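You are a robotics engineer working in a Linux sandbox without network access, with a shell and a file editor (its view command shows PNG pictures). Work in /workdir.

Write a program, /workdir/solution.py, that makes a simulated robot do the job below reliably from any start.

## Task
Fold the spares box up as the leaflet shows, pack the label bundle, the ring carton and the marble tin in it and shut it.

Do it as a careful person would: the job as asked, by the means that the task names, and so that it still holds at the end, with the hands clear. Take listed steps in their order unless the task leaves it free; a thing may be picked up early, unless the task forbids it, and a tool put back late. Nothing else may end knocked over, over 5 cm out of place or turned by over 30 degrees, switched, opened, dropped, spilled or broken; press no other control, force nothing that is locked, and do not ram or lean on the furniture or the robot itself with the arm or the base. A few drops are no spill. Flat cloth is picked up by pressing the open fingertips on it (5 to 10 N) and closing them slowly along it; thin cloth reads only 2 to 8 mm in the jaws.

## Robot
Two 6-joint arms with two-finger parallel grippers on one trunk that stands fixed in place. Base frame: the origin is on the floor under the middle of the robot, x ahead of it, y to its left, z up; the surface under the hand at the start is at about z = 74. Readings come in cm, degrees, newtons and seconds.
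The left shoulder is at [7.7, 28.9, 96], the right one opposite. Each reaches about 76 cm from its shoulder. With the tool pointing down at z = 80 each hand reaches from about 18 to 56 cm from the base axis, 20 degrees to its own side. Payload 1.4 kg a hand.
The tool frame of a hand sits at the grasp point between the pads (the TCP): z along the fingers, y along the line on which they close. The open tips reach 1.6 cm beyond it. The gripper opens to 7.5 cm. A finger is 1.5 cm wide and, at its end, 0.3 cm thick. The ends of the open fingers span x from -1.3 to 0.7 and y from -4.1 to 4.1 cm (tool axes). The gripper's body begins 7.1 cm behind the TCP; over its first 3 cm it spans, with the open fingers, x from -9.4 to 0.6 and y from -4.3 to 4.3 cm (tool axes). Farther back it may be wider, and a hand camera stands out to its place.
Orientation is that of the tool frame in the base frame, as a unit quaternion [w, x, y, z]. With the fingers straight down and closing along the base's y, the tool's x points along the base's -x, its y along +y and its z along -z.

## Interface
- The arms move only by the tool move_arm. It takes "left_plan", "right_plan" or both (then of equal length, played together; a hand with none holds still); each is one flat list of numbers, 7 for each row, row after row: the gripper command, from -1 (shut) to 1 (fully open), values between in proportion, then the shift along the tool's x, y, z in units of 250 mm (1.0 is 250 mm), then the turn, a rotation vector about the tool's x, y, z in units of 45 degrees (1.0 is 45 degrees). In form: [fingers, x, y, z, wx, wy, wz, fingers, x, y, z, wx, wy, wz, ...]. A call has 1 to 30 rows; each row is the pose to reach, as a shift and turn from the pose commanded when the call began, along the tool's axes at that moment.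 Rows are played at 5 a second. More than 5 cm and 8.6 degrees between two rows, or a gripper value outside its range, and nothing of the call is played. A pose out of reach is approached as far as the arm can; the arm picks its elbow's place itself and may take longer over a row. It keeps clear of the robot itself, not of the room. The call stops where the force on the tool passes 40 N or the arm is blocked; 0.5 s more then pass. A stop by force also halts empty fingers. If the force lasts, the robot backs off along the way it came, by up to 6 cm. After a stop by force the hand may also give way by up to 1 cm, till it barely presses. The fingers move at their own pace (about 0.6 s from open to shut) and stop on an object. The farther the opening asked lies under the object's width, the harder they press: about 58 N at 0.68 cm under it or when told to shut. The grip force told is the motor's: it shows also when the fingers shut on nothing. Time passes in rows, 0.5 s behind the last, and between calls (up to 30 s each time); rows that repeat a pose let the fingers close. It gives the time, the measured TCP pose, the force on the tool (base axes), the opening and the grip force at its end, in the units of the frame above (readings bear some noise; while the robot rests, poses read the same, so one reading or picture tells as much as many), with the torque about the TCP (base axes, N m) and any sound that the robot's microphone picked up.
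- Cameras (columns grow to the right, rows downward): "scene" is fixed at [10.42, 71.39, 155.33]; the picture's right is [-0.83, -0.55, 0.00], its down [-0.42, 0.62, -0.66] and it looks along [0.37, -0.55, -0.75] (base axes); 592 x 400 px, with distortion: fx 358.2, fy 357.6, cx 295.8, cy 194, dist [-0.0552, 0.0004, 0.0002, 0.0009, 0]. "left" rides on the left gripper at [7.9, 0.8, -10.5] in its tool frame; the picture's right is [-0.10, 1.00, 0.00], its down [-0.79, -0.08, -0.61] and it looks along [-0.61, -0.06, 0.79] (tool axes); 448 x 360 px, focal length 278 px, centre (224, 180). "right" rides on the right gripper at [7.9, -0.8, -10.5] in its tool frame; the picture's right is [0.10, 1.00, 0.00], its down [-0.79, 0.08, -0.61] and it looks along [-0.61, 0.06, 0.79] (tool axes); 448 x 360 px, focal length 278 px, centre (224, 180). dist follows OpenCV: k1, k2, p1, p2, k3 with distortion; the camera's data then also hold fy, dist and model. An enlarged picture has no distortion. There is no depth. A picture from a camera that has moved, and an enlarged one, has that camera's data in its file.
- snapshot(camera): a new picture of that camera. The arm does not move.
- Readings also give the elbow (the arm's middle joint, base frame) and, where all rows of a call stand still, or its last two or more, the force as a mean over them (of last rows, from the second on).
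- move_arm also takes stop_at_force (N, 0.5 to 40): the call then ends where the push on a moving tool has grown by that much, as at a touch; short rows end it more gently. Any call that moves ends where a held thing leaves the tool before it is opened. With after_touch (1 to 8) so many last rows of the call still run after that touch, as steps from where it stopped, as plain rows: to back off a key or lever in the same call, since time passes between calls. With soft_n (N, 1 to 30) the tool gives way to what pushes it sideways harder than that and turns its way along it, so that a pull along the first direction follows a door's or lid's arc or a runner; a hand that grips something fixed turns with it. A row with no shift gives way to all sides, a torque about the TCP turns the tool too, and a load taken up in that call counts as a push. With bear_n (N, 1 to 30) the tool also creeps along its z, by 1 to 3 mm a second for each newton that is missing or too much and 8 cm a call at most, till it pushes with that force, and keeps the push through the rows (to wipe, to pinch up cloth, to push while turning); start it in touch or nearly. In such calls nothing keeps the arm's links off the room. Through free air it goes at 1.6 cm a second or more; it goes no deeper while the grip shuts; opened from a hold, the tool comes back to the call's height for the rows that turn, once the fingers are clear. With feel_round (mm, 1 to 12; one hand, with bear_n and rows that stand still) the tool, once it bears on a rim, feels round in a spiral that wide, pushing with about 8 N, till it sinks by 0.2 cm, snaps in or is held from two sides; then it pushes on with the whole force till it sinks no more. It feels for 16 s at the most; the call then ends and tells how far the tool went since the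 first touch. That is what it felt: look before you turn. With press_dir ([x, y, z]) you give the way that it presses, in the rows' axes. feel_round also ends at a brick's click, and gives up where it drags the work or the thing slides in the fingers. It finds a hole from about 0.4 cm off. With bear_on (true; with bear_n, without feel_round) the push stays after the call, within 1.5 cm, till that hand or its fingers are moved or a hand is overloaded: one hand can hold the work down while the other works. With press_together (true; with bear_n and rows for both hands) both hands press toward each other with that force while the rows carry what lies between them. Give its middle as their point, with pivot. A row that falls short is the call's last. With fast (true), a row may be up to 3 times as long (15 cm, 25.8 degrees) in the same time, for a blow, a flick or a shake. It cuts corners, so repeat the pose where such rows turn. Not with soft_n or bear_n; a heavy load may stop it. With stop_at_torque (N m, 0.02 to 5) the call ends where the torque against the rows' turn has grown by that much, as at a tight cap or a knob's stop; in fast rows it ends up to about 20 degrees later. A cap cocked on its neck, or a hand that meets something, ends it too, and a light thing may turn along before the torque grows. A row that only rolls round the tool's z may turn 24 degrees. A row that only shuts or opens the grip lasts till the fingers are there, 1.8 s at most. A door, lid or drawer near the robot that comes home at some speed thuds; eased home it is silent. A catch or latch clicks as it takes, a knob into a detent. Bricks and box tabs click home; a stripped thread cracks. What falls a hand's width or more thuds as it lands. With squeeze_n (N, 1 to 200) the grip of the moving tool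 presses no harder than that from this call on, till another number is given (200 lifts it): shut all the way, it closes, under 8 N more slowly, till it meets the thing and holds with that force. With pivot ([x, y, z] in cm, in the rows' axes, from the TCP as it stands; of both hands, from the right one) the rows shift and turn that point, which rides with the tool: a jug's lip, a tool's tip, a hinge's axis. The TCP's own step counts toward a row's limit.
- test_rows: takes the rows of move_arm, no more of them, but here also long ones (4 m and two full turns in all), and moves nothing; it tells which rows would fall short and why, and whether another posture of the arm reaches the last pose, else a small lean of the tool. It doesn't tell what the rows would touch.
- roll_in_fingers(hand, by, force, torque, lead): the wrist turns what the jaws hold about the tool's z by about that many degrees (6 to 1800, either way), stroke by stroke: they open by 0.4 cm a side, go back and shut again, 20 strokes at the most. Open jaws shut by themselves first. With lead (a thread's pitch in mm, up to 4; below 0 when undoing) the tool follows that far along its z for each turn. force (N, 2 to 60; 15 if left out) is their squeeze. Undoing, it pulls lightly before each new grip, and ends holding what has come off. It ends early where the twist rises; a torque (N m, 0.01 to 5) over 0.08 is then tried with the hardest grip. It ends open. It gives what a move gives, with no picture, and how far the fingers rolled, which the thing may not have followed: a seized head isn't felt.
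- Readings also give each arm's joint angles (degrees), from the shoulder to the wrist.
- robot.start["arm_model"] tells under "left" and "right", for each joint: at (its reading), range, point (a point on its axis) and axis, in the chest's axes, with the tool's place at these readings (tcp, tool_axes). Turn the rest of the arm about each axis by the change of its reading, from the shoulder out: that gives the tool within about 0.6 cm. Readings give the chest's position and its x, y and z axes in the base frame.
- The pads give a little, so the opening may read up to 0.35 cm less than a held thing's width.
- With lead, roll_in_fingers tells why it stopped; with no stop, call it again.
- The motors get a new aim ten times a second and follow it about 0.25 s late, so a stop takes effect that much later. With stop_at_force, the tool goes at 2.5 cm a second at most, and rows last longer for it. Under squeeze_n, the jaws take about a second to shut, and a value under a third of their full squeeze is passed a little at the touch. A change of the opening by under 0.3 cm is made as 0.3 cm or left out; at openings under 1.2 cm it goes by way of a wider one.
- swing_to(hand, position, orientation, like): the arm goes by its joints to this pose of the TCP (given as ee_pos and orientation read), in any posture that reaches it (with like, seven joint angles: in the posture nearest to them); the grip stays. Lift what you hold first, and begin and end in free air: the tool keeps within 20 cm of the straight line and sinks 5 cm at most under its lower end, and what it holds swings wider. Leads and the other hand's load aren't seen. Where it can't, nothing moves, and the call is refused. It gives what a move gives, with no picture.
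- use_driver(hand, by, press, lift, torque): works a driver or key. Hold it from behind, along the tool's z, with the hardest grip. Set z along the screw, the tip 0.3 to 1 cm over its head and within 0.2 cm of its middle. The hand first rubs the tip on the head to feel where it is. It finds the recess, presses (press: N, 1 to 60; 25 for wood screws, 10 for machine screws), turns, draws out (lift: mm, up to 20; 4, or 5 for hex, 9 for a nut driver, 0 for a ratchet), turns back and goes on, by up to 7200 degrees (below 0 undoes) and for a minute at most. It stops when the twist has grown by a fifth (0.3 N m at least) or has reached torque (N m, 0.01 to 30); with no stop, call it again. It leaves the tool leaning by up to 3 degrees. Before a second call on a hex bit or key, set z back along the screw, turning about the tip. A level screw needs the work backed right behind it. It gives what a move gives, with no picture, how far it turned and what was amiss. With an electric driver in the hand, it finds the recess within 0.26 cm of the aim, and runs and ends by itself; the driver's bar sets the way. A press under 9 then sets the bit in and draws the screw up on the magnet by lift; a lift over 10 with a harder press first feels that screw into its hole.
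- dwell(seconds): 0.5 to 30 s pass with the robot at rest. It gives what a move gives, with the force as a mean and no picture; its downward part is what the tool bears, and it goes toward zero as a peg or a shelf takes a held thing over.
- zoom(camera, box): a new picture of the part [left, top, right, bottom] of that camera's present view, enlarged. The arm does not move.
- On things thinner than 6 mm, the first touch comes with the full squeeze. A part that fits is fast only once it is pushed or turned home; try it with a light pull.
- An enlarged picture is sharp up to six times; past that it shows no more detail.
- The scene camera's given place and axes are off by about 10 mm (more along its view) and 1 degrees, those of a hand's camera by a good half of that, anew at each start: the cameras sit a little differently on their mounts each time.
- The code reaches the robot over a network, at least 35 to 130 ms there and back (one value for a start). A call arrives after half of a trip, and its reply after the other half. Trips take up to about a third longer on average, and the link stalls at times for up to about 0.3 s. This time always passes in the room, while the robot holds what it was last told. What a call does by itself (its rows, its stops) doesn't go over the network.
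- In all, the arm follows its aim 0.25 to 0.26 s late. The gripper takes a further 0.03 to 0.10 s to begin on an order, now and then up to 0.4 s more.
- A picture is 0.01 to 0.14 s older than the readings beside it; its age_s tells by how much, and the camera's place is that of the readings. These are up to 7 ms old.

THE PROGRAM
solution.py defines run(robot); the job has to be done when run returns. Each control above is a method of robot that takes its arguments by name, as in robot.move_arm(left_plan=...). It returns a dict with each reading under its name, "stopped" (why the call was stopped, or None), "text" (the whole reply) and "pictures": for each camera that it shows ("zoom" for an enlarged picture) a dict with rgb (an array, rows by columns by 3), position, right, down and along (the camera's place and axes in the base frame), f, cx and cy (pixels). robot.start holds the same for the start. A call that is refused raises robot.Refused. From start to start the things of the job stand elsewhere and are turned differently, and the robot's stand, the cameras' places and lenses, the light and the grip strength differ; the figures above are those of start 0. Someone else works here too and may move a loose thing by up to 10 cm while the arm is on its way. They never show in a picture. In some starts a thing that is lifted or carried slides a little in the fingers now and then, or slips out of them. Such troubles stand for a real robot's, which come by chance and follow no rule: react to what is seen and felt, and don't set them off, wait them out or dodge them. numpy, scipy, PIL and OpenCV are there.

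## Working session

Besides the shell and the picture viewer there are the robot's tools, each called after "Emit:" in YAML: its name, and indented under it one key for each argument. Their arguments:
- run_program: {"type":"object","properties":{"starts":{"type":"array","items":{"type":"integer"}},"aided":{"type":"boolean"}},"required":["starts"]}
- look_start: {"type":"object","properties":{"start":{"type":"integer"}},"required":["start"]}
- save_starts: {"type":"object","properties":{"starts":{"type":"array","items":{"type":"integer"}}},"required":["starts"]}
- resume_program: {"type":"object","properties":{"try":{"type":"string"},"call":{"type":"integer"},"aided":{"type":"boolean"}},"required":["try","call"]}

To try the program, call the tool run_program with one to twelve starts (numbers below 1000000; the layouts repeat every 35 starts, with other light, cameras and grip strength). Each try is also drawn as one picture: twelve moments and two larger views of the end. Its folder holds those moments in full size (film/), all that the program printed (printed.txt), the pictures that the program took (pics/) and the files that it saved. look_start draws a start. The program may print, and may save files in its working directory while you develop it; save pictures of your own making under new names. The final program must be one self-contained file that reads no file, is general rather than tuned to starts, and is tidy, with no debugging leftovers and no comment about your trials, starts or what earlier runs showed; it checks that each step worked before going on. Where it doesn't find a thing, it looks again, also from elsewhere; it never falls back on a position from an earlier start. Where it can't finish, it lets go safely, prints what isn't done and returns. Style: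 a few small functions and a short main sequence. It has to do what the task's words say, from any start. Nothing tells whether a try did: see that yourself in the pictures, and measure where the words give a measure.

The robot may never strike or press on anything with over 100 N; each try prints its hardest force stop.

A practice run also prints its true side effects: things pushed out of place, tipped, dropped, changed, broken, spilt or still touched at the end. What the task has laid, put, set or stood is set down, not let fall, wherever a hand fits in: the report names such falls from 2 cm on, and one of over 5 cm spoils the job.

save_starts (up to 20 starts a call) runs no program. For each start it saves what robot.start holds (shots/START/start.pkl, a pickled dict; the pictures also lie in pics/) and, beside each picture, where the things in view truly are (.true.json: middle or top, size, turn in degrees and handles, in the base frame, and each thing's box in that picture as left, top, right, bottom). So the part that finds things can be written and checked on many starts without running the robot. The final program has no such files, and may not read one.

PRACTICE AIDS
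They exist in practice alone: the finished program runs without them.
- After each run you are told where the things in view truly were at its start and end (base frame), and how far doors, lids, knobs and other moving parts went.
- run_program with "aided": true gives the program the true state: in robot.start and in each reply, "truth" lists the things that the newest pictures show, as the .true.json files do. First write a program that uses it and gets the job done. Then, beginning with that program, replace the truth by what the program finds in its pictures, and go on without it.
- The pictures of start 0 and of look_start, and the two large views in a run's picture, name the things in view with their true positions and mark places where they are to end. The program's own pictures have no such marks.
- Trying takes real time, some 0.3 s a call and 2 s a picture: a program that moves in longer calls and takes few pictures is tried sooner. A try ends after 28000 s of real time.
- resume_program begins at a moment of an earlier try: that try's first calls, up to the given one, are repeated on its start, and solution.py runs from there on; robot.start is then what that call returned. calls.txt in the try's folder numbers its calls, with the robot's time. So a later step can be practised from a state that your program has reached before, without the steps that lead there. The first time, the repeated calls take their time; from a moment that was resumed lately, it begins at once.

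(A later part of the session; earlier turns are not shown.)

```bash
cd /workdir; cat parts/7_pack.py parts/6_lid.py
```

```text
# ---------------------------------------------------------------- the three things

Thing = namedtuple("Thing", "name length width height tints spot")
THINGS = (Thing("label bundle", 9.2, 3.7, 1.8, ((-4.4, 6.8, -2.4), (2, 0, -2)), (0, 4.2, 180)),
          Thing("ring carton", 7.0, 4.6, 2.1, ((2.2, -3.4, 1.2), (2, -2, 0)), (4.1, -1.7, 180)),
          Thing("marble tin", 5.5, 5.5, 2.1, ((-3, 0, 3),), (-4.0, -1.9, 270)))
LOOKOUTS = ((28, -13, 96, 180, 14, 180), (44, -11, 94, 185, 6, 5), (50, -18, 97, 180, 26, 0), (38, -22, 94, 180, 0, 0),
            (28, -26, 97, 260, 14, 0), (34, -26, 97, 230, 0, 0), (30, -8, 92, 260, 10, 170), (38, -2, 90, 215, 20, 50),
            (52, -10, 90, 190, 20, 10))
CELL = 0.2
PLAN = np.dstack(np.meshgrid(np.arange(10, 86, CELL), np.arange(-40, 26, CELL), TABLE + 1))
ROSE = np.array([heading(angle) for angle in range(0, 360, 15)])
SHIFTS = np.array([(x, y, 0) for x in np.arange(-27, 15, 1.5) for y in np.arange(-18, 15, 1.5) if np.hypot(x, y) > 2.9])
SHARES = (0.2, 0.4, 0.6, 0.8, 1)
GRIP_LEAN, LIFT = 20, 7.6


def stances(thing):
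    """The thing as it lies flat and, unless it is round, as it lies on its side."""
    return [thing, thing._replace(width=thing.height, height=thing.width)][:1 + (thing.length > thing.width)]


def outline(thing, margin=0.0):
    """Points round a thing's foot, in its own frame."""
    half = np.array([thing.length, thing.width, 0]) / 2 + (margin, margin, 0)
    return ROSE * half if thing.length == thing.width else ROSE / abs(ROSE).max(1, keepdims=True) * half


def from_above(picture, image):
    """An image that goes with a hand's picture, as a plan of the table."""
    return sample(np.float32(image), pixels(picture, picture["camera"].inv(PLAN)))


def find_thing(picture, thing, tolerance):
    """The frame on the table of the patch in the picture that has the thing's colour and outline; None if there is none."""
    light = np.log(blurred(picture["rgb"], 0.7) + 8)
    tinted = from_above(picture, np.all(light @ np.transpose(thing.tints) > 1, -1) * picture["clear"]) > 0.5
    count, patches = cv2.connectedComponents(np.uint8(blurred(tinted, 5) > 0.12))
    eye, body, found = picture["camera"].t, np.r_[outline(thing), outline(thing) + thing.height * UP], [(tolerance, None)]

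    def extent(place):
        rays = on_table(*place)(body) - eye
        return ((eye + rays * (TABLE + 1 - eye[2]) / rays[:, 2:]) @ ROSE.T).max(0)

    for patch in range(1, count):
        cells = PLAN[(patches == patch) & tinted]
        if 0.2 < len(cells) * CELL ** 2 / (thing.length * max(thing.width, thing.height)) < 2.5:
            seen = np.percentile(cells @ ROSE.T, 99.8, axis=0) + CELL
            for yaw in (20, 65, 110, 155):
                fit = least_squares(lambda place: extent(place) - seen, (*cells.mean(0)[:2], yaw), x_scale=(1, 1, 15))
                found.append((np.sqrt(np.mean(fit.fun ** 2)), on_table(*fit.x)))
    return min(found, key=lambda item: item[0])[1]


def look_from(bench, view):
    bench.move(bench.right, way(np.array(view[:3]), pointing(*view[3:]), step=3.5), squeeze_n=200)
    return bench.look(bench.right)


def table_edge(picture):
    """How far from the robot the table begins, which is redder than the floor; 0 if that is nearer than the picture shows."""
    redness = blurred(from_above(picture, np.log(blurred(picture["rgb"], 1) + 8)) @ (1, -0.5, -0.5), 3)
    seen = blurred(from_above(picture, picture["clear"]), 2) > 0.9
    steps = (redness[:, 12:] - redness[:, :-12]) * seen[:, 12:] * seen[:, :-12] * (PLAN[:, 6:-6, 0] < 41)
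    steps = np.percentile(steps[abs(PLAN[:, 0, 1] + 14) < 14], 55, axis=0)
    return PLAN[0, 6 + steps.argmax(), 0] if steps.max() > 0.1 else 0


def look_for(bench, things):
    """The places of those of the things that the right hand's camera finds, from one lookout after another."""
    places = {}
    for stance, view in product((0, -1), LOOKOUTS):
        picture = look_from(bench, view)
        found = {thing: find_thing(picture, stances(thing)[stance], 0.7) for thing in things if thing not in places}
        places.update({thing: place for thing, place in found.items() if place})
        if len(places) == len(things):
            break
    return places


def look_closely(bench, thing, place, R):
    """Hang the open hand over a thing, tilted if the light glares on it; gives its stance and its exact place."""
    for tilt in (0, 20, -15):
        tilted = R @ turn((0, tilt, 0))
        bench.move(bench.right, way(place.t + 3 * UP - 8 * tilted[:, 2], tilted, step=3))
        picture = bench.look(bench.right)
        for stance in stances(thing):
            seen = find_thing(picture, stance, 0.55)
            if seen and np.linalg.norm(seen.t - place.t) < 4:
                return stance, seen
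    raise Stuck(f"the {thing.name} isn't where it was seen")


def grip_for(arm, thing, place, least=2):
    """The handiest orientation in which the arm can take a thing at this place and lift it; None if there is none."""
    def ease(R):
        tools = [way(place.t + rise * UP, R).tool for rise in (0, LIFT)]
        room = min(leeway(arm.side, chain(arm.side, arm.joints_at(tool))[0]) for tool in tools)
        return min(room, 16) - 100 * arm.crowding(tools[0]) - 2 * R[1, 0]

    rolls = np.arange(180, 300, 15) if thing.length == thing.width else place.yaw + np.array([0, 180])
    best = max((pointing(roll, GRIP_LEAN, roll + 180) for roll in rolls), key=ease)
    return best if ease(best) + 2 * best[1, 0] > least else None


def room_on_table(bench, places):
    """A plan of how far each spot is from anything on the table but these things; below 0 where no bare table is seen."""
    bare = np.any([np.all(abs(place.inv(PLAN)[..., :2]) < (thing.length / 2 + 1.5, thing.width / 2 + 1.5), -1)
                   for thing, place in places.items()], 0)
    for view in LOOKOUTS[:4]:
        picture = look_from(bench, view)
        light, seen = from_above(picture, np.log(blurred(picture["rgb"], 1.5) + 8)), from_above(picture, picture["clear"]) > 0.9
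        odd = light - np.median(light[seen & (abs(PLAN[..., 1] + 14) < 8)], axis=0)
        bare |= seen & (abs(odd @ np.transpose([(6, -6, 0), (0, 6, -6), (-2, 0, 3.5)])).max(-1) < 1)
    bare = np.uint8(blurred(bare, 2) > 0.65)
    return (cv2.distanceTransform(bare, cv2.DIST_L2, 3) - cv2.distanceTransform(1 - bare, cv2.DIST_L2, 3)) * CELL


def lies_well(bench, thing, place, needed, margin=0.0):
    """Whether the thing is off the spots that the box needs, and can be gripped."""
    return not needed(place(outline(thing, margin))) and grip_for(bench.right, thing, place, 12 + 4 * margin) is not None


def gap(places, one, other, shift=np.zeros(3), fingers=2.0):
    """How far two things lie apart when one is shifted; the one that is packed first counts with the fingers beside it."""
    def reach(thing, more):
        return places[thing](np.r_[outline(thing), [(1.4 * x, y * (thing.width / 2 + more), 0) for x, y in product((-1, 1), repeat=2)]])

    near, far = (reach(thing, fingers if thing is min(one, other, key=THINGS.index) else -0.5) @ ROSE.T for thing in (one, other))
    return (shift @ ROSE.T + near.min(0) - far.max(0)).max(-1)


def choices(bench, thing, place, needed, room, may_stay):
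    """No shift, and the shifts after which a thing lies well; with their costs, for a long way or one close to other things."""
    shifts = SHIFTS[np.all((place.t + SHIFTS)[:, :2] > np.minimum(place.t[:2], (max(32, bench.edge + 5), -17)) - 0.1, 1)]
    gaps = [sample(room, (place(outline(thing)) + share * shifts[:, None] - PLAN[0, 0]) / CELL).min(1) for share in SHARES]
    costs = 6 + np.linalg.norm(shifts, axis=1) + 6 * np.maximum(3 - gaps[-1], 0) + 10 * np.maximum(1.5 - np.min(gaps, 0), 0)
    good = list(islice((k for k in np.argsort(costs) if lies_well(bench, thing, Frame(t=shifts[k]) @ place, needed, 0.8)), 110))
    return np.vstack([np.zeros(3), shifts[good]]), np.r_[0 if may_stay else 200, costs[good]]


def plan_drags(bench, places, needed, misplaced):
    """Shifts, the nearest thing's first, after which all lie well and apart; the misplaced ones have to move."""
    room, things = room_on_table(bench, places), sorted(places, key=lambda thing: places[thing].t[0])
    options = [choices(bench, thing, places[thing], needed, room, thing not in misplaced) for thing in things]
    grid = np.ix_(*[range(len(costs)) for _, costs in options])
    shifts = {thing: own[axis] for thing, (own, _), axis in zip(things, options, grid)}
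    total = sum(costs[axis] for (_, costs), axis in zip(options, grid))
    for one, other in combinations(things, 2):
        stages = [shift for share in SHARES for shift in (share * shifts[one], shifts[one] - share * shifts[other])]
        passing, apart = reduce(np.minimum, [gap(places, one, other, shift, 0) for shift in stages]), gap(places, one, other, stages[-1])
        total = total + np.interp(apart, (-10, 0.6, 2.2), (300, 10, 0)) + 12 * np.maximum(1.2 - passing, 0)
    best = np.unravel_index(total.argmin(), total.shape)
    return [(thing, own[k]) for thing, (own, _), k in zip(things, options, best) if k]


def drag(bench, thing, place, shift):
    """Draw a thing along under the shut fingers, whose backs are turned away from a standing front wall."""
    def posture(arm, point):
        return turn((0, np.interp(point[0], (22, 29), (20, 0)), 0)) @ reaching(arm, point, 120 if beside_wall else 275, margin=12)

    target = place.t + shift
    beside_wall = bent_by(bench, "front") > 45 and max(place.t[1], target[1]) > bench.box.t[1] - 17
    thing, place = look_closely(bench, thing, place, posture(bench.right, place.t + 2 * UP))
    spot = place.R.T @ heading(bearing(place.t - SHOULDER["right"])) * 0.9 + thing.height * UP
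    slide(bench, {bench.right: spot}, place, Frame(place.R, target), posture=posture, press=5)


def rearrange(bench, places, needed, awkward=None):
    """Make the next drag toward all things lying well, with room for the fingers; tells whether there was one to make."""
    misplaced = [thing for thing, place in places.items() if thing is awkward or not lies_well(bench, thing, place, needed)]
    if misplaced or any(gap(places, *pair) < 0.1 for pair in combinations(places, 2)):
        for thing, shift in plan_drags(bench, places, needed, misplaced)[:1]:
            tried(bench, drag, bench, thing, places[thing], shift)
            return True
    return False


def clear_table(bench):
    """Draw the three things to where they can be gripped, out of the way of the blank and of its path to the tray's place."""
    def needed(points):
        return any(within(bench.box.toward(tray_place(bench), share).inv(points), margin).any()
                   for share, margin in ((0, 0), (0.33, 0.8), (0.67, 0.8), (1, 2.8)))

    for attempt in range(8):
        if not rearrange(bench, look_for(bench, THINGS), needed):
            break
    park(bench, bench.right)


def pick(bench, thing, place):
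    """Grip a thing gently, across its width."""
    arm = bench.right
    thing, place = look_closely(bench, thing, place, grip_for(arm, thing, place))
    R, width = grip_for(arm, thing, place), min(thing.width + 2.9, OPEN)
    if R is None:
        raise Stuck(f"the {thing.name} can't be gripped where it lies")
    bench.move(arm, way(place.t + (thing.height + 3.5) * UP, R, width), way(place.t + (thing.height + 1.2) * UP, R, width, step=0.9))
    aim = place.t + (place.t - arm.tip()) * (1, 1, 0)
    for height, highest in ((thing.height - 1.1, thing.height - 0.6), (0.1, 1.1)):
        bench.move(arm, *[way(aim + height * UP, R, width, push=-1.5 * UP, step=0.9)] * 2)
        if arm.tip()[2] > TABLE + highest:
            raise Stuck(f"the fingers don't get down beside the {thing.name}")
    bench.move(arm, way(place.t, R, width))
    bench.grip(arm, 10)
    if abs(arm.width - thing.width) > 0.8:
        raise Stuck(f"the {thing.name} isn't in the fingers")


def put(bench, thing):
    """Carry the gripped thing over the wall, set it down on the box's floor and let it go."""
    arm, (x, y, roll) = bench.right, thing.spot
    spot, R = bench.box(x, y, CARD), bench.box.R @ pointing(roll, GRIP_LEAN, roll + 180)
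    bench.move(arm, Way(Frame(t=LIFT * UP) @ arm.goal.tool, 0, step=1.6), way(spot + 7.2 * UP, R, 0, step=2))
    bench.move(arm, way(spot + 1.5 * UP, R, 0, step=1.2), *[way(spot, R, 0, push=-2 * UP, step=0.5)] * 3)
    width = arm.width + 1.3
    bench.move(arm, *[way(spot, R, width)] * 4, way(spot + 3 * UP, R, width, step=1), way(spot + 9 * UP, R, width), squeeze_n=200)


def is_packed(bench, thing):
    """Look into the box, and tell whether the thing lies there."""
    bench.move(bench.right, way(bench.box(-3, -2, 11), bench.box.R @ pointing(195), step=3))
    picture = bench.look(bench.right)
    places = [(stance, find_thing(picture, stance, 0.7)) for stance in stances(thing)]
    return any(place and np.all(abs(bench.box.inv(place(outline(stance)))[:, :2] - (0, 0.6)) < (9.2, 7.0)) for stance, place in places)


def pack(bench, thing):
    """Put a thing into the box or, if it can't be taken where it lies, make room for that."""
    def needed(points):
        return within(bench.box.inv(points), 2.5)[0].any()

    park(bench, bench.left)
    place = look_for(bench, [thing]).get(thing)
    if place is None:
        raise Stuck(f"the {thing.name} wasn't found")
    inside = within(bench.box.inv([place.t]))[0].all()
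    if (inside or lies_well(bench, thing, place, needed)) and tried(bench, pick, bench, thing, place):
        put(bench, thing)
    elif not inside:
        places = look_for(bench, THINGS[THINGS.index(thing):])
        rearrange(bench, places, needed, thing if thing in places and np.linalg.norm(places[thing].t - place.t) < 1.5 else None)


# ---------------------------------------------------------------- the lid

def table_under_near_wing(bench):
    """Feel, beside the near wing, whether the table reaches so far."""
    point = bench.box(-12.4, 11, 0)
    R = reaching(bench.left, point, bench.box.yaw + 245)
    come_in(bench, bench.left, way(point + 9 * UP, R, 0), way(point + UP, R, 0), *[way(point - 1.5 * UP, R, 0, push=-2 * UP, step=0.6)] * 2)
    found = bench.left.tip()[2] > TABLE - 1.4
    let_go(bench, bench.left, height=9)
    return found


def loosen_wing(bench, s):
    """Hold a wing flat and tip the box up about its crease, so that the wing's edge stays off the table afterwards."""
    hinge, right = hinge_frame(bench, ("wing", s), 0), bench.right

    def at(angle, width=0, rise=0.0, step=1.2):
        box = hinge @ Frame(turn((0, -angle, 0))) @ hinge.inv @ bench.box
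        return way(box(1 - 3 * s, -7.55, 2.8 + rise), box.R @ pointing(180, 13 + 19 * s), width, step=step)

    come_in(bench, right, at(0, 4, 6, 2.5), at(0, 4))
    hold_down(bench, bench.left, (s * 10.7 + 0.3, 22), 180 - 90 * s, 16, 0)
    bench.grip(right, 200)
    bench.move(right, *map(at, (8, 16, 24, 32, 40, 44, 44, 44, 36, 28, 22)))
    let_go(bench, bench.left, height=12)
    bench.move(right, *map(at, (15, 8, 3, 0)))
    let_go(bench, right, height=9)


def fold_lid_panel(bench, name, end):
    """Fold a wing or the flap right over onto the lid, so that it springs back to a little past square."""
    holding, gaps, along, *working = {
        ("wing", -1): (((1, 19.5), 190, 15, 0, 38, 80, (-3, 1)), (1.1, 0.5, 1.9), 23, -90, 5.2, 10, 1.0),
        ("wing", 1): (((0, 18), 295, 16, 0, 36, 62, (3, 1)), (1.3, 2.1, 0.8), -21, 90, 4.5, 9),
        "flap": (((-3, 19.5), 150, 16, 0, 35, 80, (0, 4)), (2.2, 1.7, 2.8), -3, -90, 4.2, 10)}[name]
    lever = Lever(bench, bench.left, name, along, 4.45, *working)
    bench.move(bench.left, lever.at(-3, 13, step=3, width=3))
    hold_down(bench, bench.right, *holding)
    lever.loosen(gaps).fold(end)
    let_go(bench, bench.left, bench.right, height=11)


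def on_lid(angle, length):
    """A place (inward, up from the back wall's hinge) on the lid when it has swung by this angle; the wall goes first."""
    return (0, CARD / 2) + 5.29 * slope(min(angle, 90)) + length * slope(angle)


def behind_lid(bench, angle, force=2.0, shift=(0, 0), step=1.2):
    """The waypoint at which the shut fingers hold the lid at this angle from outside."""
    hinge, stand_off = hinge_frame(bench, "back", 0), np.interp(angle, (20, 60, 90, 170), (3.0, 1.2, 0.3, CARD / 2))
    length = np.interp(angle, (20, 55, 90, 135, 150), (13.2, 12.2, 9.0, 9.0, 7.5))
    u, z = on_lid(angle, length) - stand_off * slope(angle + 90) + shift
    forward, up = force * slope(angle + 90)
    R = hinge.R @ pointing(-90, np.interp(angle, (60, 100, 150), (45, 32, 38)))
    return way(hinge(u, 0, z), R, 0, 0, hinge.R @ (forward, 0, up), step)


def on_flap(bench, angle, width=0.0, reach=2.3, step=1.2):
    """The waypoint at which the fingers pinch the folded flap when the lid has swung by this angle."""
    hinge, flap = hinge_frame(bench, "back", 0), angle + bench.angles["flap"]
    u, z = on_lid(angle, 14.73) + reach * slope(flap)
    return way(hinge(u, 0, z), hinge.R @ pointing(-90, 90 - flap), width, step=step)


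def raise_lid(bench):
    """Lift the lid by its flap, then stand it and the back wall up from behind, and let them spring back."""
    left, start = bench.left, max(bench.angles.get("back", 0) + bench.angles.get("lid", 0), 0)
    bench.move(left, on_flap(bench, start, 3.2, 9, 3))
    hold_down(bench, bench.right, (3, -1), 270, 16, 0, 28, 90, (0, 2))
    if start < 10:
        bench.move(left, on_flap(bench, start, 3.2))
        bench.grip(left, 30)
        bench.move(left, *[on_flap(bench, angle) for angle in (12, 24, 36, 48, 48, 36, 26, 20)])
        bench.move(left, *[on_flap(bench, 20, 3.5)] * 3, on_flap(bench, 20, 3.5, 7.5))
    bench.move(left, behind_lid(bench, 13, 0, (-8, 9), 2.5), behind_lid(bench, 13, 0, (-6, 0.5), 2), behind_lid(bench, 13, 0),
               *[behind_lid(bench, angle) for angle in (*range(20, 91, 10), 90)])
    bench.move(left, *[behind_lid(bench, angle, 0) for angle in (75, 60, 45)], behind_lid(bench, 45, 0, (-9, -1), 2), look_down(bench, left, 33))
    let_go(bench, bench.right)


def astride(bench, angle, flap, force=0.0, gap=0.0, shift=(0, 0), step=0.8):
    """The waypoint at which the right hand has one finger on the lid and the other on its flap, at these angles."""
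    hinge, inward = hinge_frame(bench, "back", 0), slope(angle + flap + 90)
    tip = on_lid(angle, 14.73) + 3.0 * slope(angle + flap) - (CARD / 2 + gap) * inward + shift
    span = on_lid(angle, np.interp(flap, (55, 105), (12.5, 10.8))) - CARD / 2 * slope(angle + 90) + shift - tip
    R = hinge.R @ turn((0, bearing(span * (-1, 1)), 0)) @ pointing(-90, 20, 90)
    forward, up = -force * slope(angle) - (0, 1.5 * (shift == (0, 0)))
    return way(hinge(tip[0], 0, tip[1]), R, np.linalg.norm(span), -1, hinge.R @ (forward, 0, up), step)


def backing(bench, force, shift=(0, 0), step=0.8):
    """The waypoint at which the left hand's shut fingers hold the back wall upright."""
    hinge = hinge_frame(bench, "back", 0)
    return way(hinge(shift[0] - 0.45, 0, 4.2 + shift[1]), hinge.R @ pointing(-90, 38), 0, 0, hinge.R @ (force, 0, -0.5 * force), step)


def pressing(bench, angle, force, step=0.8):
    hinge, (u, z) = hinge_frame(bench, "back", 0), on_lid(angle, 12.3) + (0, CARD / 2)
    return way(hinge(u, 0, z), hinge.R @ turn((0, 5, 0)) @ pointing(-90, 20, 90), 5.5, 1, -force * UP, step)


def shut_lid(bench):
    left, right = bench.left, bench.right
    hold_down(bench, right, (10.5, -3.2, 5.45), 180, 10, 0, 43, 90)
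    bench.move(left, behind_lid(bench, 40, 0, (-5, 5), 3), behind_lid(bench, 40, 0, (-3, 0), 2),
               *[behind_lid(bench, angle) for angle in range(40, 101, 10)])
    bench.move(left, *[behind_lid(bench, angle) for angle in (110, 120, 130, 138)])
    here = right.tool
    bench.move(right, Way(here, 0, np.zeros(3), 0.5), Way(Frame(t=bench.box.R @ (1, -3, 3)) @ here, 0, np.zeros(3), 1),
               Way(Frame(t=bench.box.R @ (0, -10, 8)) @ here, 0, np.zeros(3), 2))
    bench.move(left, *[behind_lid(bench, angle) for angle in (146, 152)])
    bench.move(right, astride(bench, 150, 50, 0, 1, (6, 1.5), 2), astride(bench, 150, 50, 0, 1, (1, 1.5), 1.5), astride(bench, 156, 50, 0, 0.3))
    bench.move(left, behind_lid(bench, 152, 0, (-1, 1.5)), backing(bench, 0, (-3, 4), 1.5), backing(bench, 0, (-3, 0.5), 1.5), backing(bench, 1))
    for angle, flap, force in ((156, 65, 2), (156, 80, 4), (157, 92, 5.5), (159, 104, 7), (163, 104, 7), (167, 102, 6)):
        bench.move_both({left: [backing(bench, force + 1)] * 2, right: [astride(bench, angle, flap, force)] * 2}, in_step=True)
    bench.move_both({left: [backing(bench, 3)] * 2, right: [astride(bench, 167, 90, 0, 0.5), pressing(bench, 168, 2)]}, in_step=True)
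    for angle, force in ((173, 4), (178, 6), (181, 8), (182, 12)):
        bench.move_both({left: [backing(bench, 3)] * 2, right: [pressing(bench, angle, force)] * 2}, in_step=True)
    bench.move_both({left: [backing(bench, 0), backing(bench, 0, (-2, 0))], right: [pressing(bench, 182, 8)] * 2}, in_step=True)
    bench.move(right, pressing(bench, 180, 0), pressing(bench, 172, 0))
    let_go(bench, left, right, height=14)
```

```bash
cd /workdir; cat parts/4_cal.py parts/4z_survey.py
```

```text
# ---------------------------------------------------------------- finding the blank and gauging the arms

FINGERTIPS = np.array([[0.55, -3.97, 1.4], [0.55, 3.97, 1.4]])
PARKED = {"left": (31, 39, 91), "right": (31, -34, 91)}
GAUGED_SPOT = (37.7, 4.6, TABLE)
GAUGE_VIEWS = {
    "left": [(50, 22, 81, 165, 30, -100), (33, 32, 81, 140, 35, 110), (31, 35, 84, 100, 25, -40), (31, 7, 84, 85, 30, -70),
             (32, -2, 84, 125, 25, 40), (30, 15, 81, 200, 35, -140), (35, 18, 81, 245, 25, 60), (44, 35, 87, 270, 15, 110)],
    "right": [(49, -16, 88, 245, 25, 100), (42, 1, 82, 295, 25, 130), (30, -5, 80, 320, 35, 110), (29, -8, 83, 275, 25, 70),
              (36, -13, 83, 225, 25, 60), (34, 2, 82, 240, 30, 0), (40, 14, 80, 220, 30, 100), (31, 9, 85, 155, 10, 40)],
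}


def park(bench, *arms):
    """Take the hands up and then back to their own sides."""
    routes = {}
    for arm in arms:
        tool, place = arm.goal.tool, np.array(PARKED[arm.side])
        routes[arm] = [way(np.r_[tool(0, 0, TIP)[:2], max(tool.t[2], 86)], tool.R, arm.goal.width),
                       way(place, pointing(bearing(place - SHOULDER[arm.side]) + 180), step=3)]
    bench.move_both(routes)


def sight(bench, arm, picture, sweep):
    """Where the picture of the flat blank puts the arm's camera in the box frame, and how firmly; None if unclear."""
    fit = fit_camera(picture, aim_camera(picture, bench.box.inv @ arm.camera, sweep))
    if fit is None:
        return None
    doubt = np.linalg.inv(fit[1] + 1e-3 * np.eye(6)) + np.diag([0.08] * 3 + [0.15] * 3) ** 2
    return arm.joints, fit[0], np.linalg.cholesky(np.linalg.inv(doubt)).T


def solve_flaws(bench, arm, sights, pictures, box_spread):
    """Fit the arm's flaws and the box's place to these sights; gives the number of sights that agree.

    The flaws mainly turn the hand: in front of the shoulder its place is read about right.
    """
    ahead = joints_for(arm.side, way(SHOULDER[arm.side] * (0, 0.8, 0) + (38, 0, TABLE), pointing(180)).tool)
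    tips = fingertip_pixels(pictures) if len(pictures) > 5 else None
    spread = np.r_[FLAW_SPREAD, box_spread * np.array([1, 1, 2])]

    def box_at(x):
        return on_table(*(bench.box.t[:2] + x[16:18]), bench.box.yaw + x[18])

    def misses(x):
        mount, parts = nudged(arm.mount, x[6:12]), []
        for joints, seen, weight in sights:
            camera = box_at(x).inv @ true_tool(arm.side, joints, x) @ mount
            parts.append(weight @ np.r_[camera.t - seen.t, turned(camera.R @ seen.R.T)])
        if tips is not None:
            parts.append(1.5 * (pixels(pictures[0], mount.inv(FINGERTIPS)) - tips).ravel())
        return np.concatenate(parts)

    def costs(x, softness):
        """The misses, the big ones softened as they may stem from a false sight, and the unlikeliness of the flaws."""
        miss, drift = misses(x), true_tool(arm.side, ahead, x).t - chain(arm.side, ahead)[0].t
        return np.r_[miss / (1 + (miss / 1.8) ** 2) ** softness, x / spread, drift[:2] / 0.4]

    x = np.r_[arm.flaws, 0, 0, 0]
    for softness in (0.22, 0.38):
        x = least_squares(costs, x, x_scale=spread, ftol=1e-3, args=(softness,)).x
    agreeing = np.sum(np.abs(misses(x)[:6 * len(sights)]).reshape(-1, 6).max(1) < 8)
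    arm.flaws, bench.box = x[:16], box_at(x)
    arm.goal = arm.goal._replace(tool=arm.tool)
    return agreeing


def gauge_views(bench, arm, offset):
    """The arm's views of the blank, shifted along with the blank as far as the arm can follow it."""
    shift = bench.box(0, -10, 0) - GAUGED_SPOT + offset
    for *place, roll, lean, toward in GAUGE_VIEWS[arm.side]:
        views = [way(place + share * shift, pointing(roll, lean, toward)) for share in np.linspace(1, 0, 6)]
        yield next((view for view in views if leeway(arm.side, view.tool) > 10 and not arm.crowding(view.tool)), views[-1])


def gauge(bench, arm, box_spread):
    """Look at the flat blank from many sides to learn where the hand truly is; again from elsewhere if few views agree."""
    before = arm.flaws, bench.box
    for offset in ((0, 0, 0), (2, 2, 3), (-2, 3, 1)):
        sights, pictures, agreeing = [], [], 0
        for view in gauge_views(bench, arm, offset):
            bench.move(arm, view)
            pictures.append(bench.look(arm))
            seen = sight(bench, arm, pictures[-1], 10 if len(sights) < 3 else 5)
            if seen:
                sights.append(seen)
                agreeing = solve_flaws(bench, arm, sights, pictures, box_spread)
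        park(bench, arm)
        if agreeing >= 5:
            return
        arm.flaws, bench.box = before
    raise Stuck(f"the {arm.side} hand's camera doesn't make out the blank")


def reaching(arm, point, roll=None, toward=None, least=0, margin=22):
    """An orientation with the least lean at which the arm reaches the point in comfort."""
    outward = bearing(point - SHOULDER[arm.side])
    for lean in range(least, 50, 3):
        R = pointing(outward + 180 if roll is None else roll, lean, outward if toward is None else toward)
        if joints_for(arm.side, Frame(t=-arm.flaws[12:15]) @ way(point, R).tool)[2] > LOWEST[2] + margin:
            break
    return R


def view_blank(bench, arm, box_spread=2.5):
    """Look down on the flat blank; tells whether it lies about where expected."""
    point = bench.box(-3, 9, 17) if arm.side == "left" else bench.box(-3, -15, 15)
    point[0] = max(point[0], 31)
    bench.move(arm, way(point, reaching(arm, point, margin=35), step=3))
    picture = bench.look(arm)
    seen = sight(bench, arm, picture, 10)
    return seen is not None and solve_flaws(bench, arm, [seen], [picture], box_spread) == 1


def find_blank(bench):
    pictures = bench.robot.start["pictures"]
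    for attempt in range(3):
        guesses = [search_blank(picture, stated_camera(picture)) for picture in pictures.values()]
        for bench.box, score in sorted(guesses, key=lambda guess: -guess[1]):
            if score > 0.3 and abs(bench.box.yaw) < 70 and view_blank(bench, bench.left):
                return
        bench.move(bench.left, way(np.array([34 + 5 * attempt, 26 - 12 * attempt, 96]), pointing(180)))
        pictures = {camera: bench.picture(camera) for camera in ("scene", "left")}
    raise Stuck("the box's blank wasn't found")


def slide(bench, spots, start, target, beyond=0, posture=reaching, press=8):
    """Slide something from one frame to another under the shut fingers, which press on spots of it (its own frame).

    The fingers go some cm beyond, to make up for slipping; one that has less far to go presses less.
    """
    longest = max(1.0, *(np.linalg.norm(target(spot) - start(spot)) for spot in spots.values()))
    places = [start.toward(target, share) for share in np.linspace(0, 1 + beyond / max(longest, 2), 6)]

    def at(arm, place, height, push=(0, 0, 0), step=1.0):
        return way(place(spots[arm]) + height * UP, posture(arm, place(spots[arm]) + 4 * UP), 0, 0, push, step)

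    bench.move_both({arm: [at(arm, start, 7, step=3), at(arm, start, 2, step=2), at(arm, start, 0, -4 * UP, 0.7)] for arm in spots})
    routes = {}
    for arm, spot in spots.items():
        level, shift = arm.tip()[2] - start(spot)[2], target(spot) - start(spot)
        weight = press * (0.55 + 0.45 * np.linalg.norm(shift) / longest)
        push = weight * (0.6 * shift / max(np.linalg.norm(shift), 1.0) - UP)
        routes[arm] = [at(arm, start, level, -weight * UP)] + [at(arm, place, level, push) for place in places + places[-1:] * 2]
    bench.move_both(routes, in_step=True)
    bench.move_both({arm: [Way(arm.tool, 0, -2 * UP, 1), Way(Frame(t=8 * UP) @ arm.tool, 0, np.zeros(3), 2)] for arm in spots})


def lay_out(bench, target):
    """Bring the flat blank to where both hands can work on it."""
    for beyond in (0.4, 0.8, 1.5, 2):
        if np.linalg.norm((bench.box.t - target.t) * (1, 0.5, 0)) < 0.8 and abs(bench.box.yaw - target.yaw) < 2.5:
            return
        slide(bench, {arm: (np.clip(1.2 * (32 - bench.box(0, y, 0)[0]), 0, 7.5), y, 0)
                      for arm, y in ((bench.left, 18), (bench.right, -16.3))}, bench.box, target, beyond)
        bench.box = target
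        park(bench, bench.right)
        if not view_blank(bench, bench.left):
            raise Stuck("the blank was lost from sight")


# ---------------------------------------------------------------- measuring the half-folded box

class View:
    """A hand's picture as maps of how clear its edges are and which way they run, blurred more and less."""

    def __init__(self, picture):
        rgb = blurred(picture["rgb"], 0.9)
        paper = (rgb[..., 2] > 0.86 * rgb[..., 1]) & (rgb[..., 1] > 1.3 * np.median(rgb[..., 1]))
        usable = picture["clear"] * (1 - 0.7 * cv2.dilate(np.float32(paper), np.ones((9, 9))))
        down, across = np.gradient(np.log(rgb + 12), axis=(0, 1))
        doubled = ((across + 1j * down) ** 2).mean(-1)
        doubled /= abs(doubled) + 0.03 ** 2
        layers = np.float32(np.dstack([doubled.real, doubled.imag]))
        self.picture, self.camera, self.change = picture, picture["camera"], np.zeros(6)
        self.maps = {blur: np.dstack([gain * (blurred(layers * usable[..., None], blur) - blurred(layers * usable[..., None], blur + 5)), usable])
                     for blur, gain in ((FINE, 1.6), (COARSE, 4.0))}

    def expected_edges(self, box, angles, frames, blur):
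        """Short pieces (from, to; box frame) of the edges that this view should show, weighted so that no line counts twice."""
        camera, bends = box.inv @ self.camera, np.array([angles.get(name, 0) for name in PANELS])
        ends = np.array([place_points(frames, EDGE_PANEL, EDGE_POINT + k * np.cross(UP, EDGE_NORMAL)) for k in (0, 0.5)])
        weights = np.where(EDGE_BEYOND < 0, 1, np.interp(bends[EDGE_PANEL], (15, 45), (0, 1)))
        at, ahead = np.complex64(pixels(self.picture, camera.inv(ends)) @ (1, 1j))
        shown = (weights > 0) & (abs(at - (224 + 135j)) < 270) & (card_depth(frames, camera.t, ends[0], -0.1) > 0.993)
        at, run, weights = at[shown], (ahead - at)[shown] + 1e-6, np.float32(weights[shown])
        apart = (at[:, None] - at) / run
        crowd = np.maximum(1 - abs(apart.real), 0) * np.maximum(1 - abs(apart.imag * run) / (2 * blur + 3.5), 0) @ weights
        return ends[0, shown], ends[1, shown], weights / np.maximum(crowd, 1)

    def support(self, edges, R, t, blur):
        """How many pixels of these edges the picture shows, for each place (R, t) of the box."""
        R, t = self.camera.R.T @ R, self.camera.inv(t)
        at, ahead = (pixels(self.picture, part @ R.swapaxes(-1, -2) + t[:, None]) for part in edges[:2])
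        run, seen = (ahead - at) @ (1, 1j) + 1e-6, sample(self.maps[blur], at)
        return (-(seen[..., :2] @ (1, 1j) * run.conj() / run).real - 0.13 * seen[..., 2]) * abs(run) @ edges[2]


FINE, COARSE = 1.2, 4
SQUARE = np.mgrid[-4:5, -4:5].reshape(2, -1).T / 4
RANGES = {"side": (-6, 97), "ear": (-45, 110), "wing": (-6, 112)}


def pairs_among(names):
    """The pairs of hinges that can make up for each other in a picture."""
    return [pair for pair in (("front", "top"), ("top", "inner"), ("back", "lid")) if set(pair) <= set(names)]


def possible(angles):
    return all(np.clip(angle, *RANGES.get(name[0], (-6, 99))) == angle for name, angle in angles.items())


class Fit:
    """A guess at the box's place and hinge angles, to be improved against views of it."""

    def __init__(self, pictures, box, angles):
        self.views, self.box, self.angles, self.first = [View(picture) for picture in pictures], box, angles, angles

    def score(self, angles, blur, places=None):
        frames, places = folded(angles), places or (self.box.R[None], self.box.t[None])
        doubt = 0.8 * sum(min(abs(angle - self.first.get(name, 0)), 25) for name, angle in angles.items())
        return sum(view.support(view.expected_edges(self.box, angles, frames, blur), *places, blur) for view in self.views) - doubt

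    def shift(self, reach, twist, count, blur):
        grid = np.stack(np.meshgrid(*[np.linspace(-1, 1, count)] * 2, np.linspace(-1, 1, count // 2 | 1)), -1).reshape(-1, 3)
        R, t = turn(np.outer(twist * grid[:, 2], UP)) @ self.box.R, self.box.t + grid * (reach, reach, 0)
        parts = np.array_split(np.arange(len(grid)), len(grid) // 2000 + 1)
        scores = np.concatenate([self.score(self.angles, blur, (R[part], t[part])) for part in parts])
        best = np.argmax(scores - 40 * (blur == COARSE) * np.linalg.norm(grid, axis=1))
        self.box = Frame(R[best], t[best])

    def aim(self, reach=1.2, blur=FINE):
        """Let each camera turn, circle the box and roll a little, as its place is known only roughly."""
        for view in self.views:
            stated, edges = view.picture["camera"], view.expected_edges(self.box, self.angles, folded(self.angles), blur)
            (x, y, z, tilt, pan, roll), orbit = np.eye(6), np.degrees(1 / np.linalg.norm(stated.t - self.box(0, 5, 2)))
            for ways in ((tilt, pan), (0.7 * (x - orbit * pan), 0.7 * (y + orbit * tilt)), (0.6 * z, roll), (tilt / 2, pan / 2)):
                changes = view.change + reach * SQUARE @ ways
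                R, t = stated.R @ turn(changes[:, 3:]), stated(changes[:, :3])
                back = view.camera.R @ R.swapaxes(1, 2)
                scores = view.support(edges, back @ self.box.R, np.einsum("nij,nj->ni", back, self.box.t - t) + view.camera.t, blur)
                best = np.argmax(scores - changes ** 2 @ (20, 20, 20, 6, 6, 6))
                view.change, view.camera = changes[best], Frame(R[best], t[best])

    def bend(self, blur, names, changes):
        """Try these changes of one hinge's angle, or pairs of changes of two."""
        guesses = [{**self.angles, **{name: self.angles.get(name, 0) + part for name, part in zip(names, np.ravel(change))}}
                   for change in changes]
        self.angles = max(filter(possible, guesses), key=lambda guess: self.score(guess, blur)[0], default=self.angles)

    def improve(self, worked, loose, reach):
        self.shift(reach, min(2.5 * reach, 20), int(3.4 * reach) | 1, COARSE)
        self.shift(0.6, 2, 7, FINE)
        self.aim(2, COARSE)
        self.aim()
        for pair in pairs_among(worked):
            self.bend(COARSE, pair, np.mgrid[-98:99:7, -99:100:11].reshape(2, -1).T)
        for name in worked:
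            self.bend(COARSE, [name], np.arange(-120, 121, 4))
        for changes, blur in ((np.arange(-15, 16, 3), COARSE), (np.arange(-4, 5), FINE)):
            for name in loose:
                self.bend(blur, [name], changes)
            for pair in pairs_among(loose):
                self.bend(blur, pair, np.outer(changes, (2, -2)))
            self.shift(0.45, 1, 7, FINE)
            self.aim()
        self.merit = self.score(self.angles, FINE)[0]
        return self


def measure_box(bench, pictures, expected):
    """Update the box's place and hinge angles; the hinges in expected have been worked on and may stand anyhow."""
    loose = [name for name in PANELS if name in expected or (abs(bench.angles.get(name, 0)) > 3 and name not in bench.locked)]
    fits = []
    for reach, twist, enough in ((4, 0, 500), (12, 0, 320), (12, 35, 450), (12, -35, 0)):
        for guess, worked in ((expected, ()), (expected, expected), ({}, expected))[:3 if expected else 1]:
            fits.append(Fit(pictures, bench.box @ Frame(turn(twist * UP)), {**bench.angles, **guess}).improve(worked, loose, reach))
            fits[-1].merit += 15 * (guess is expected) - 2 * abs(twist)
        best = max(fits, key=lambda fit: fit.merit)
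        if best.merit > enough:
            break
    if best.merit < 250:
        raise Stuck("the box isn't made out in the pictures")
    bench.box, bench.angles = best.box, best.angles
    return best


def look_down(bench, arm, y):
    """The waypoint from which a hand's camera looks down on the box, from beyond its own end."""
    point, s = bench.box(0, y, 17), 1 if arm.side == "left" else -1
    toward = bearing(bench.box(6, y - 10, 0) - point) if s > 0 else None
    return way(point, reaching(arm, point, bench.box.yaw + 180 - 80 * s, toward, 16), 0, step=3)


def survey(bench, expected={}):
    """Look at the box with both hands' cameras, and update its place and hinge angles."""
    views = {bench.left: 33 if bench.box.t[1] < 9 else 18, bench.right: -14}
    bench.move_both({arm: arm.unwound([look_down(bench, arm, y)]) for arm, y in views.items()})
    measure_box(bench, [bench.look(arm) for arm in views], expected)
```

```bash
cd /workdir; cat parts/3_ctl.py; cat t92.py; cat full.py; cat res.sh
```

```text
# ---------------------------------------------------------------- moving the arms

OPEN = 7.5
TIP = 1.6
MOST_GIVE = 11.8
STIFFNESS = np.array([80.0, 80.0, 80.0, 12.0, 10.0, 10.0])
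FLAW_SPREAD = np.array([2, 2, 2, 3.5, 3, 3] + [0.7] * 3 + [0.6] * 3 + [3, 3, 0.5, 0.4])
Way = namedtuple("Way", "tool width push step", defaults=[np.zeros(3), 1.0])


def way(point, R, width=OPEN, finger=0, push=(0, 0, 0), step=2.5):
    """A waypoint with a fingertip (finger -1 or 1 along the tool's y; 0 for their middle) at a point.

    There the hand is to push with the given force; it gets there in rows of step cm.
    """
    return Way(Frame(R, point - R @ (0, finger * width / 2, TIP)), width, np.asarray(push, float), step)


def pose_in(reply, side):
    w, x, y, z = reply[side + "_orientation"]
    return Frame(Rotation.from_quat([x, y, z, w]).as_matrix(), reply[side + "_ee_pos"])


def outreach(joints):
    return (UPPER_ARM * np.sin(np.radians(joints[1])) + FOREARM * np.sin(np.radians(joints[1] + joints[2] - CRANK))) / 40


def bent(joints, flaws):
    """How far the true joint angles lie from their readings."""
    return flaws[:6] + np.eye(6)[1] * (0.9 + flaws[15]) * outreach(joints)


def true_tool(side, joints, flaws):
    return Frame(t=flaws[12:15]) @ chain(side, joints + bent(joints, flaws))[0]


class Arm:
    """One arm: its readings, its commanded pose and the flaws that set the true hand apart from the readings.

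    The flaws are six joint offsets, the camera's shift and turn on its mount, the arm's shift and its sag.
    """

    def __init__(self, side, start):
        self.side, self.flaws, self.slack = side, np.zeros(len(FLAW_SPREAD)), np.zeros(6)
        self.mount = pose_in(start, side).inv @ stated_camera(start["pictures"][side])
        self.read(start)
        self.restart()

    def read(self, reply):
        self.joints = joints_for(self.side, pose_in(reply, self.side))
        self.width, self.force = reply[self.side + "_gripper_width"], np.array(reply[self.side + "_force"])
        self.holding = reply[self.side + "_grasp_force"] > 2.5 and self.width > 0.12

    def restart(self):
        """Take the present pose as the commanded one."""
        self.command = chain(self.side, self.joints)[0]
        self.goal = Way(self.tool, self.width, np.zeros(3), 1.0)

    @property
    def tool(self):
        return true_tool(self.side, self.joints, self.flaws)

    @property
    def camera(self):
        return self.tool @ nudged(self.mount, self.flaws[6:12])

    def tip(self, finger=0):
        return self.tool(0, finger * self.width / 2, TIP)

    def joints_at(self, tool):
        """The joints' readings when the hand truly is at this tool frame."""
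        joints = joints_for(self.side, Frame(t=-self.flaws[12:15]) @ tool)
        return joints - bent(joints, self.flaws)

    def crowding(self, tool):
        """By how much the robot would keep the hand from this tool frame, for fear of its chest."""
        read = chain(self.side, self.joints_at(tool))[0]
        return clear_of_chest(read).t[0] - read.t[0]

    def unwound(self, route):
        """The route with a waypoint halfway through each big turn, so that the wrist goes the way round that it can."""
        ways = []
        for start, goal in zip([self.goal, *route], route):
            if np.linalg.norm(turned(start.tool.R.T @ goal.tool.R)) > 100:
                halfway = chain(self.side, (joints_for(self.side, start.tool) + joints_for(self.side, goal.tool)) / 2)[0]
                ways.append(goal._replace(tool=Frame(halfway.R, (start.tool.t + goal.tool.t) / 2)))
            ways.append(goal)
        return ways

    def counts(self, route):
        """The number of rows for each leg of a route."""
        legs = [(start.tool.inv @ goal.tool, goal.step) for start, goal in zip([self.goal, *route], route)]
        return [int(max(np.linalg.norm(leg.t), np.linalg.norm(turned(leg.R)) / 2.7) / step) + 1 for leg, step in legs]

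    def rows(self, route, counts):
        """Commanded poses that lead along the route, with the joints' friction and give allowed for."""
        rows, reached = [(self.command, self.goal.width)], self.joints
        for goal, count in zip(route, counts):
            start, self.goal = self.goal, goal
            for share in np.arange(1, count + 1) / count:
                joints = self.joints_at(start.tool.toward(goal.tool, share))
                self.slack, reached = np.clip(self.slack + (joints - reached) / 0.2, -1, 1), joints
                tool, axes, points = chain(self.side, joints)
                torques = np.cross(axes, tool(0, 0, TIP) - points) @ (start.push + share * (goal.push - start.push)) / 100
                friction = np.array([0.25, 0.3 + 1.1 * outreach(joints), 0.75, 0.8, 0.8, 0.9])
                give = np.degrees(torques / STIFFNESS)
                give *= MOST_GIVE / max(MOST_GIVE, *abs(give), np.linalg.norm(chain(self.side, joints + give)[0].t - tool.t))
                aim = joints + self.slack * friction + give
                aim, last = clear_of_chest(chain(self.side, np.clip(aim, LOWEST + 1, HIGHEST - 1))[0]), rows[-1][0]
                parts = int(max(np.linalg.norm(aim.t - last.t) / 4.9, np.linalg.norm(turned(last.R.T @ aim.R)) / 8.5)) + 1
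                rows += [(last.toward(aim, k / parts), start.width + share * (goal.width - start.width))
                         for k in range(1, parts + 1)]
        return rows[1:]

    def plan(self, rows):
        numbers = []
        for pose, width in rows:
            step = self.command.inv @ pose
            numbers += [np.clip(2 * width / OPEN - 1, -1, 1), *step.t / 25, *turned(step.R) / 45]
        self.command = rows[-1][0]
        return [float(number) for number in numbers]


class Bench:
    """The robot, with what is known of the table (its near edge) and of the box (its place and its hinge angles)."""

    def __init__(self, robot):
        self.robot, self.stopped, self.edge = robot, None, 0
        self.box, self.angles, self.locked, self.clicks = None, {}, (), 0
        self.left, self.right = Arm("left", robot.start), Arm("right", robot.start)

    def take(self, reply):
        for arm in (self.left, self.right):
            arm.read(reply)
        self.clicks += reply["text"].count("click")
        return reply

    def move(self, arm, *route, **options):
        return self.move_both({arm: arm.unwound(route)}, **options)

    def move_both(self, routes, in_step=False, **options):
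        counts = {arm: arm.counts(route) for arm, route in routes.items()}
        rows = {arm: arm.rows(route, np.max(list(counts.values()), 0) if in_step else counts[arm])
                for arm, route in routes.items()}
        count = max(map(len, rows.values()))
        for first in range(0, count, 30):
            plans = {arm.side + "_plan": arm.plan((own + own[-1:] * count)[first:min(first + 30, count)])
                     for arm, own in rows.items()}
            reply = self.take(self.robot.move_arm(**plans, **options))
            if reply["stopped"] or "short by" in reply["text"]:
                for arm in (self.left, self.right):
                    arm.restart()
                self.stopped = reply["stopped"] or ("the arms would meet" if "other arm" in reply["text"] else "a pose was out of reach")
                raise Stuck(self.stopped)

    def work(self, routes):
        """Move the hands in step with card between their fingers; if the card gives way and so ends the call, go on."""
        goals = {arm: [routes.get(arm, [arm.goal])[-1]] * 3 for arm in (self.left, self.right)}
        for attempt in (routes, goals, goals):
            try:
                return self.move_both(attempt, in_step=True)
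            except Stuck as why:
                if "held thing" not in str(why):
                    raise
        raise Stuck("the card keeps leaving the fingers")

    def grip(self, arm, squeeze):
        """Shut the fingers with this force, and wait till they have met something or each other."""
        for attempt in range(4):
            self.move(arm, *[arm.goal._replace(width=0)] * 6, squeeze_n=squeeze)
            if arm.holding or arm.width < 0.12:
                break

    def release(self, arm, by=2.5):
        self.move(arm, *[Way(arm.tool, min(arm.width + by, OPEN))] * 4)

    def lift_clear(self, arm, aside):
        """Open a hand that may hold something, and take it up and by so much toward its own side."""
        if 0.12 < arm.width < OPEN - 0.3:
            with suppress(Stuck):
                self.release(arm, OPEN)
        shift = (0, aside * np.sign(SHOULDER[arm.side][1]), max(TABLE + 12 - arm.tip()[2], 0))
        with suppress(Stuck):
            self.move(arm, Way(Frame(t=shift) @ arm.tool, arm.width, step=1.2 + aside / 2))

    def recover(self):
        """After a stop the robot's aim is known only roughly: lift the hands, a shut one last, and give it a new one."""
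        if self.stopped:
            arms = sorted((self.left, self.right), key=lambda arm: -arm.width)
            for aside in (0, 4, 7):
                if self.stopped:
                    self.stopped = None
                    for arm in arms:
                        self.lift_clear(arm, aside)
            for arm in arms:
                arm.restart()
                x, y, z, w = Rotation.from_matrix(arm.command.R).as_quat()
                with suppress(self.robot.Refused):
                    self.take(self.robot.swing_to(hand=arm.side, position=arm.command.t.tolist(), orientation=[w, x, y, z]))

    def wait(self, seconds):
        return self.take(self.robot.dwell(seconds=seconds))

    def picture(self, camera):
        return self.robot.snapshot(camera=camera)["pictures"][camera]

    def look(self, arm):
        """A picture from a hand's camera, with that camera's true frame and the part that the hand leaves clear."""
        picture = self.picture(arm.side)
        return dict(picture, camera=arm.camera, clear=past_fingers(picture, arm.tool.inv @ arm.camera, arm.width))


import sys; sys.path.insert(0,'tmp')
import pickle,types,numpy as np,core_142 as core,core_141,time,cv2; cv2.setNumThreads(1)
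from multiprocessing import Pool
S=pickle.load(open('tmp/surv5.pkl','rb'))
def go(k):
    o=S[k]; r=[]
    for p in o['pics']: p['clear']=np.float32(p['clear'])
    for c in (core_141,core):
        b=types.SimpleNamespace(box=o['prior'][0],angles=dict(o['prior'][1]),locked=o['locked'])
        try: f=c.measure_box(b,o['pics'],o['expected'])
        except c.Stuck: r.append((0,{},99)); continue
        t=o['true'][1]; E={n:b.angles.get(n,0)-t.get(n,0) for n in o['expected'] if not(n[0]=='ear' and t.get(n,0)<0)}
        if 'inner' in E: E['top']+=E.pop('inner')
        r.append((f.merit,E,max(map(abs,E.values()))))
    return r
R=Pool(2).map(go,range(len(S)))
print(len(S),[[sum(r[i][2]>t for r in R) for t in (6,10,15,30)] for i in (0,1)])
for o,r in zip(S,R):
    if abs(r[0][2]-r[1][2])>5: print(o['run'],o['n'],{k:round(o['true'][1].get(k,0)) for k in o['expected']},*[(round(m),{k:round(v) for k,v in E.items() if abs(v)>4}) for m,E,_ in r])
import sys; sys.path.insert(0,'/workdir')
from dev import *
@guard
def run(robot):
    b=fresh(robot); steps(b); park(b,b.left,b.right); state()
# res.sh PATTERN FIRST [LAST]
cat > /workdir/solution.py <<X
import sys; sys.path.insert(0,'/workdir')
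from dev import *
@guard
def run(robot):
    b=auto(robot,'$1'); steps(b,'$2','${3:-shut_box}'); park(b,b.left,b.right); state()
X
```

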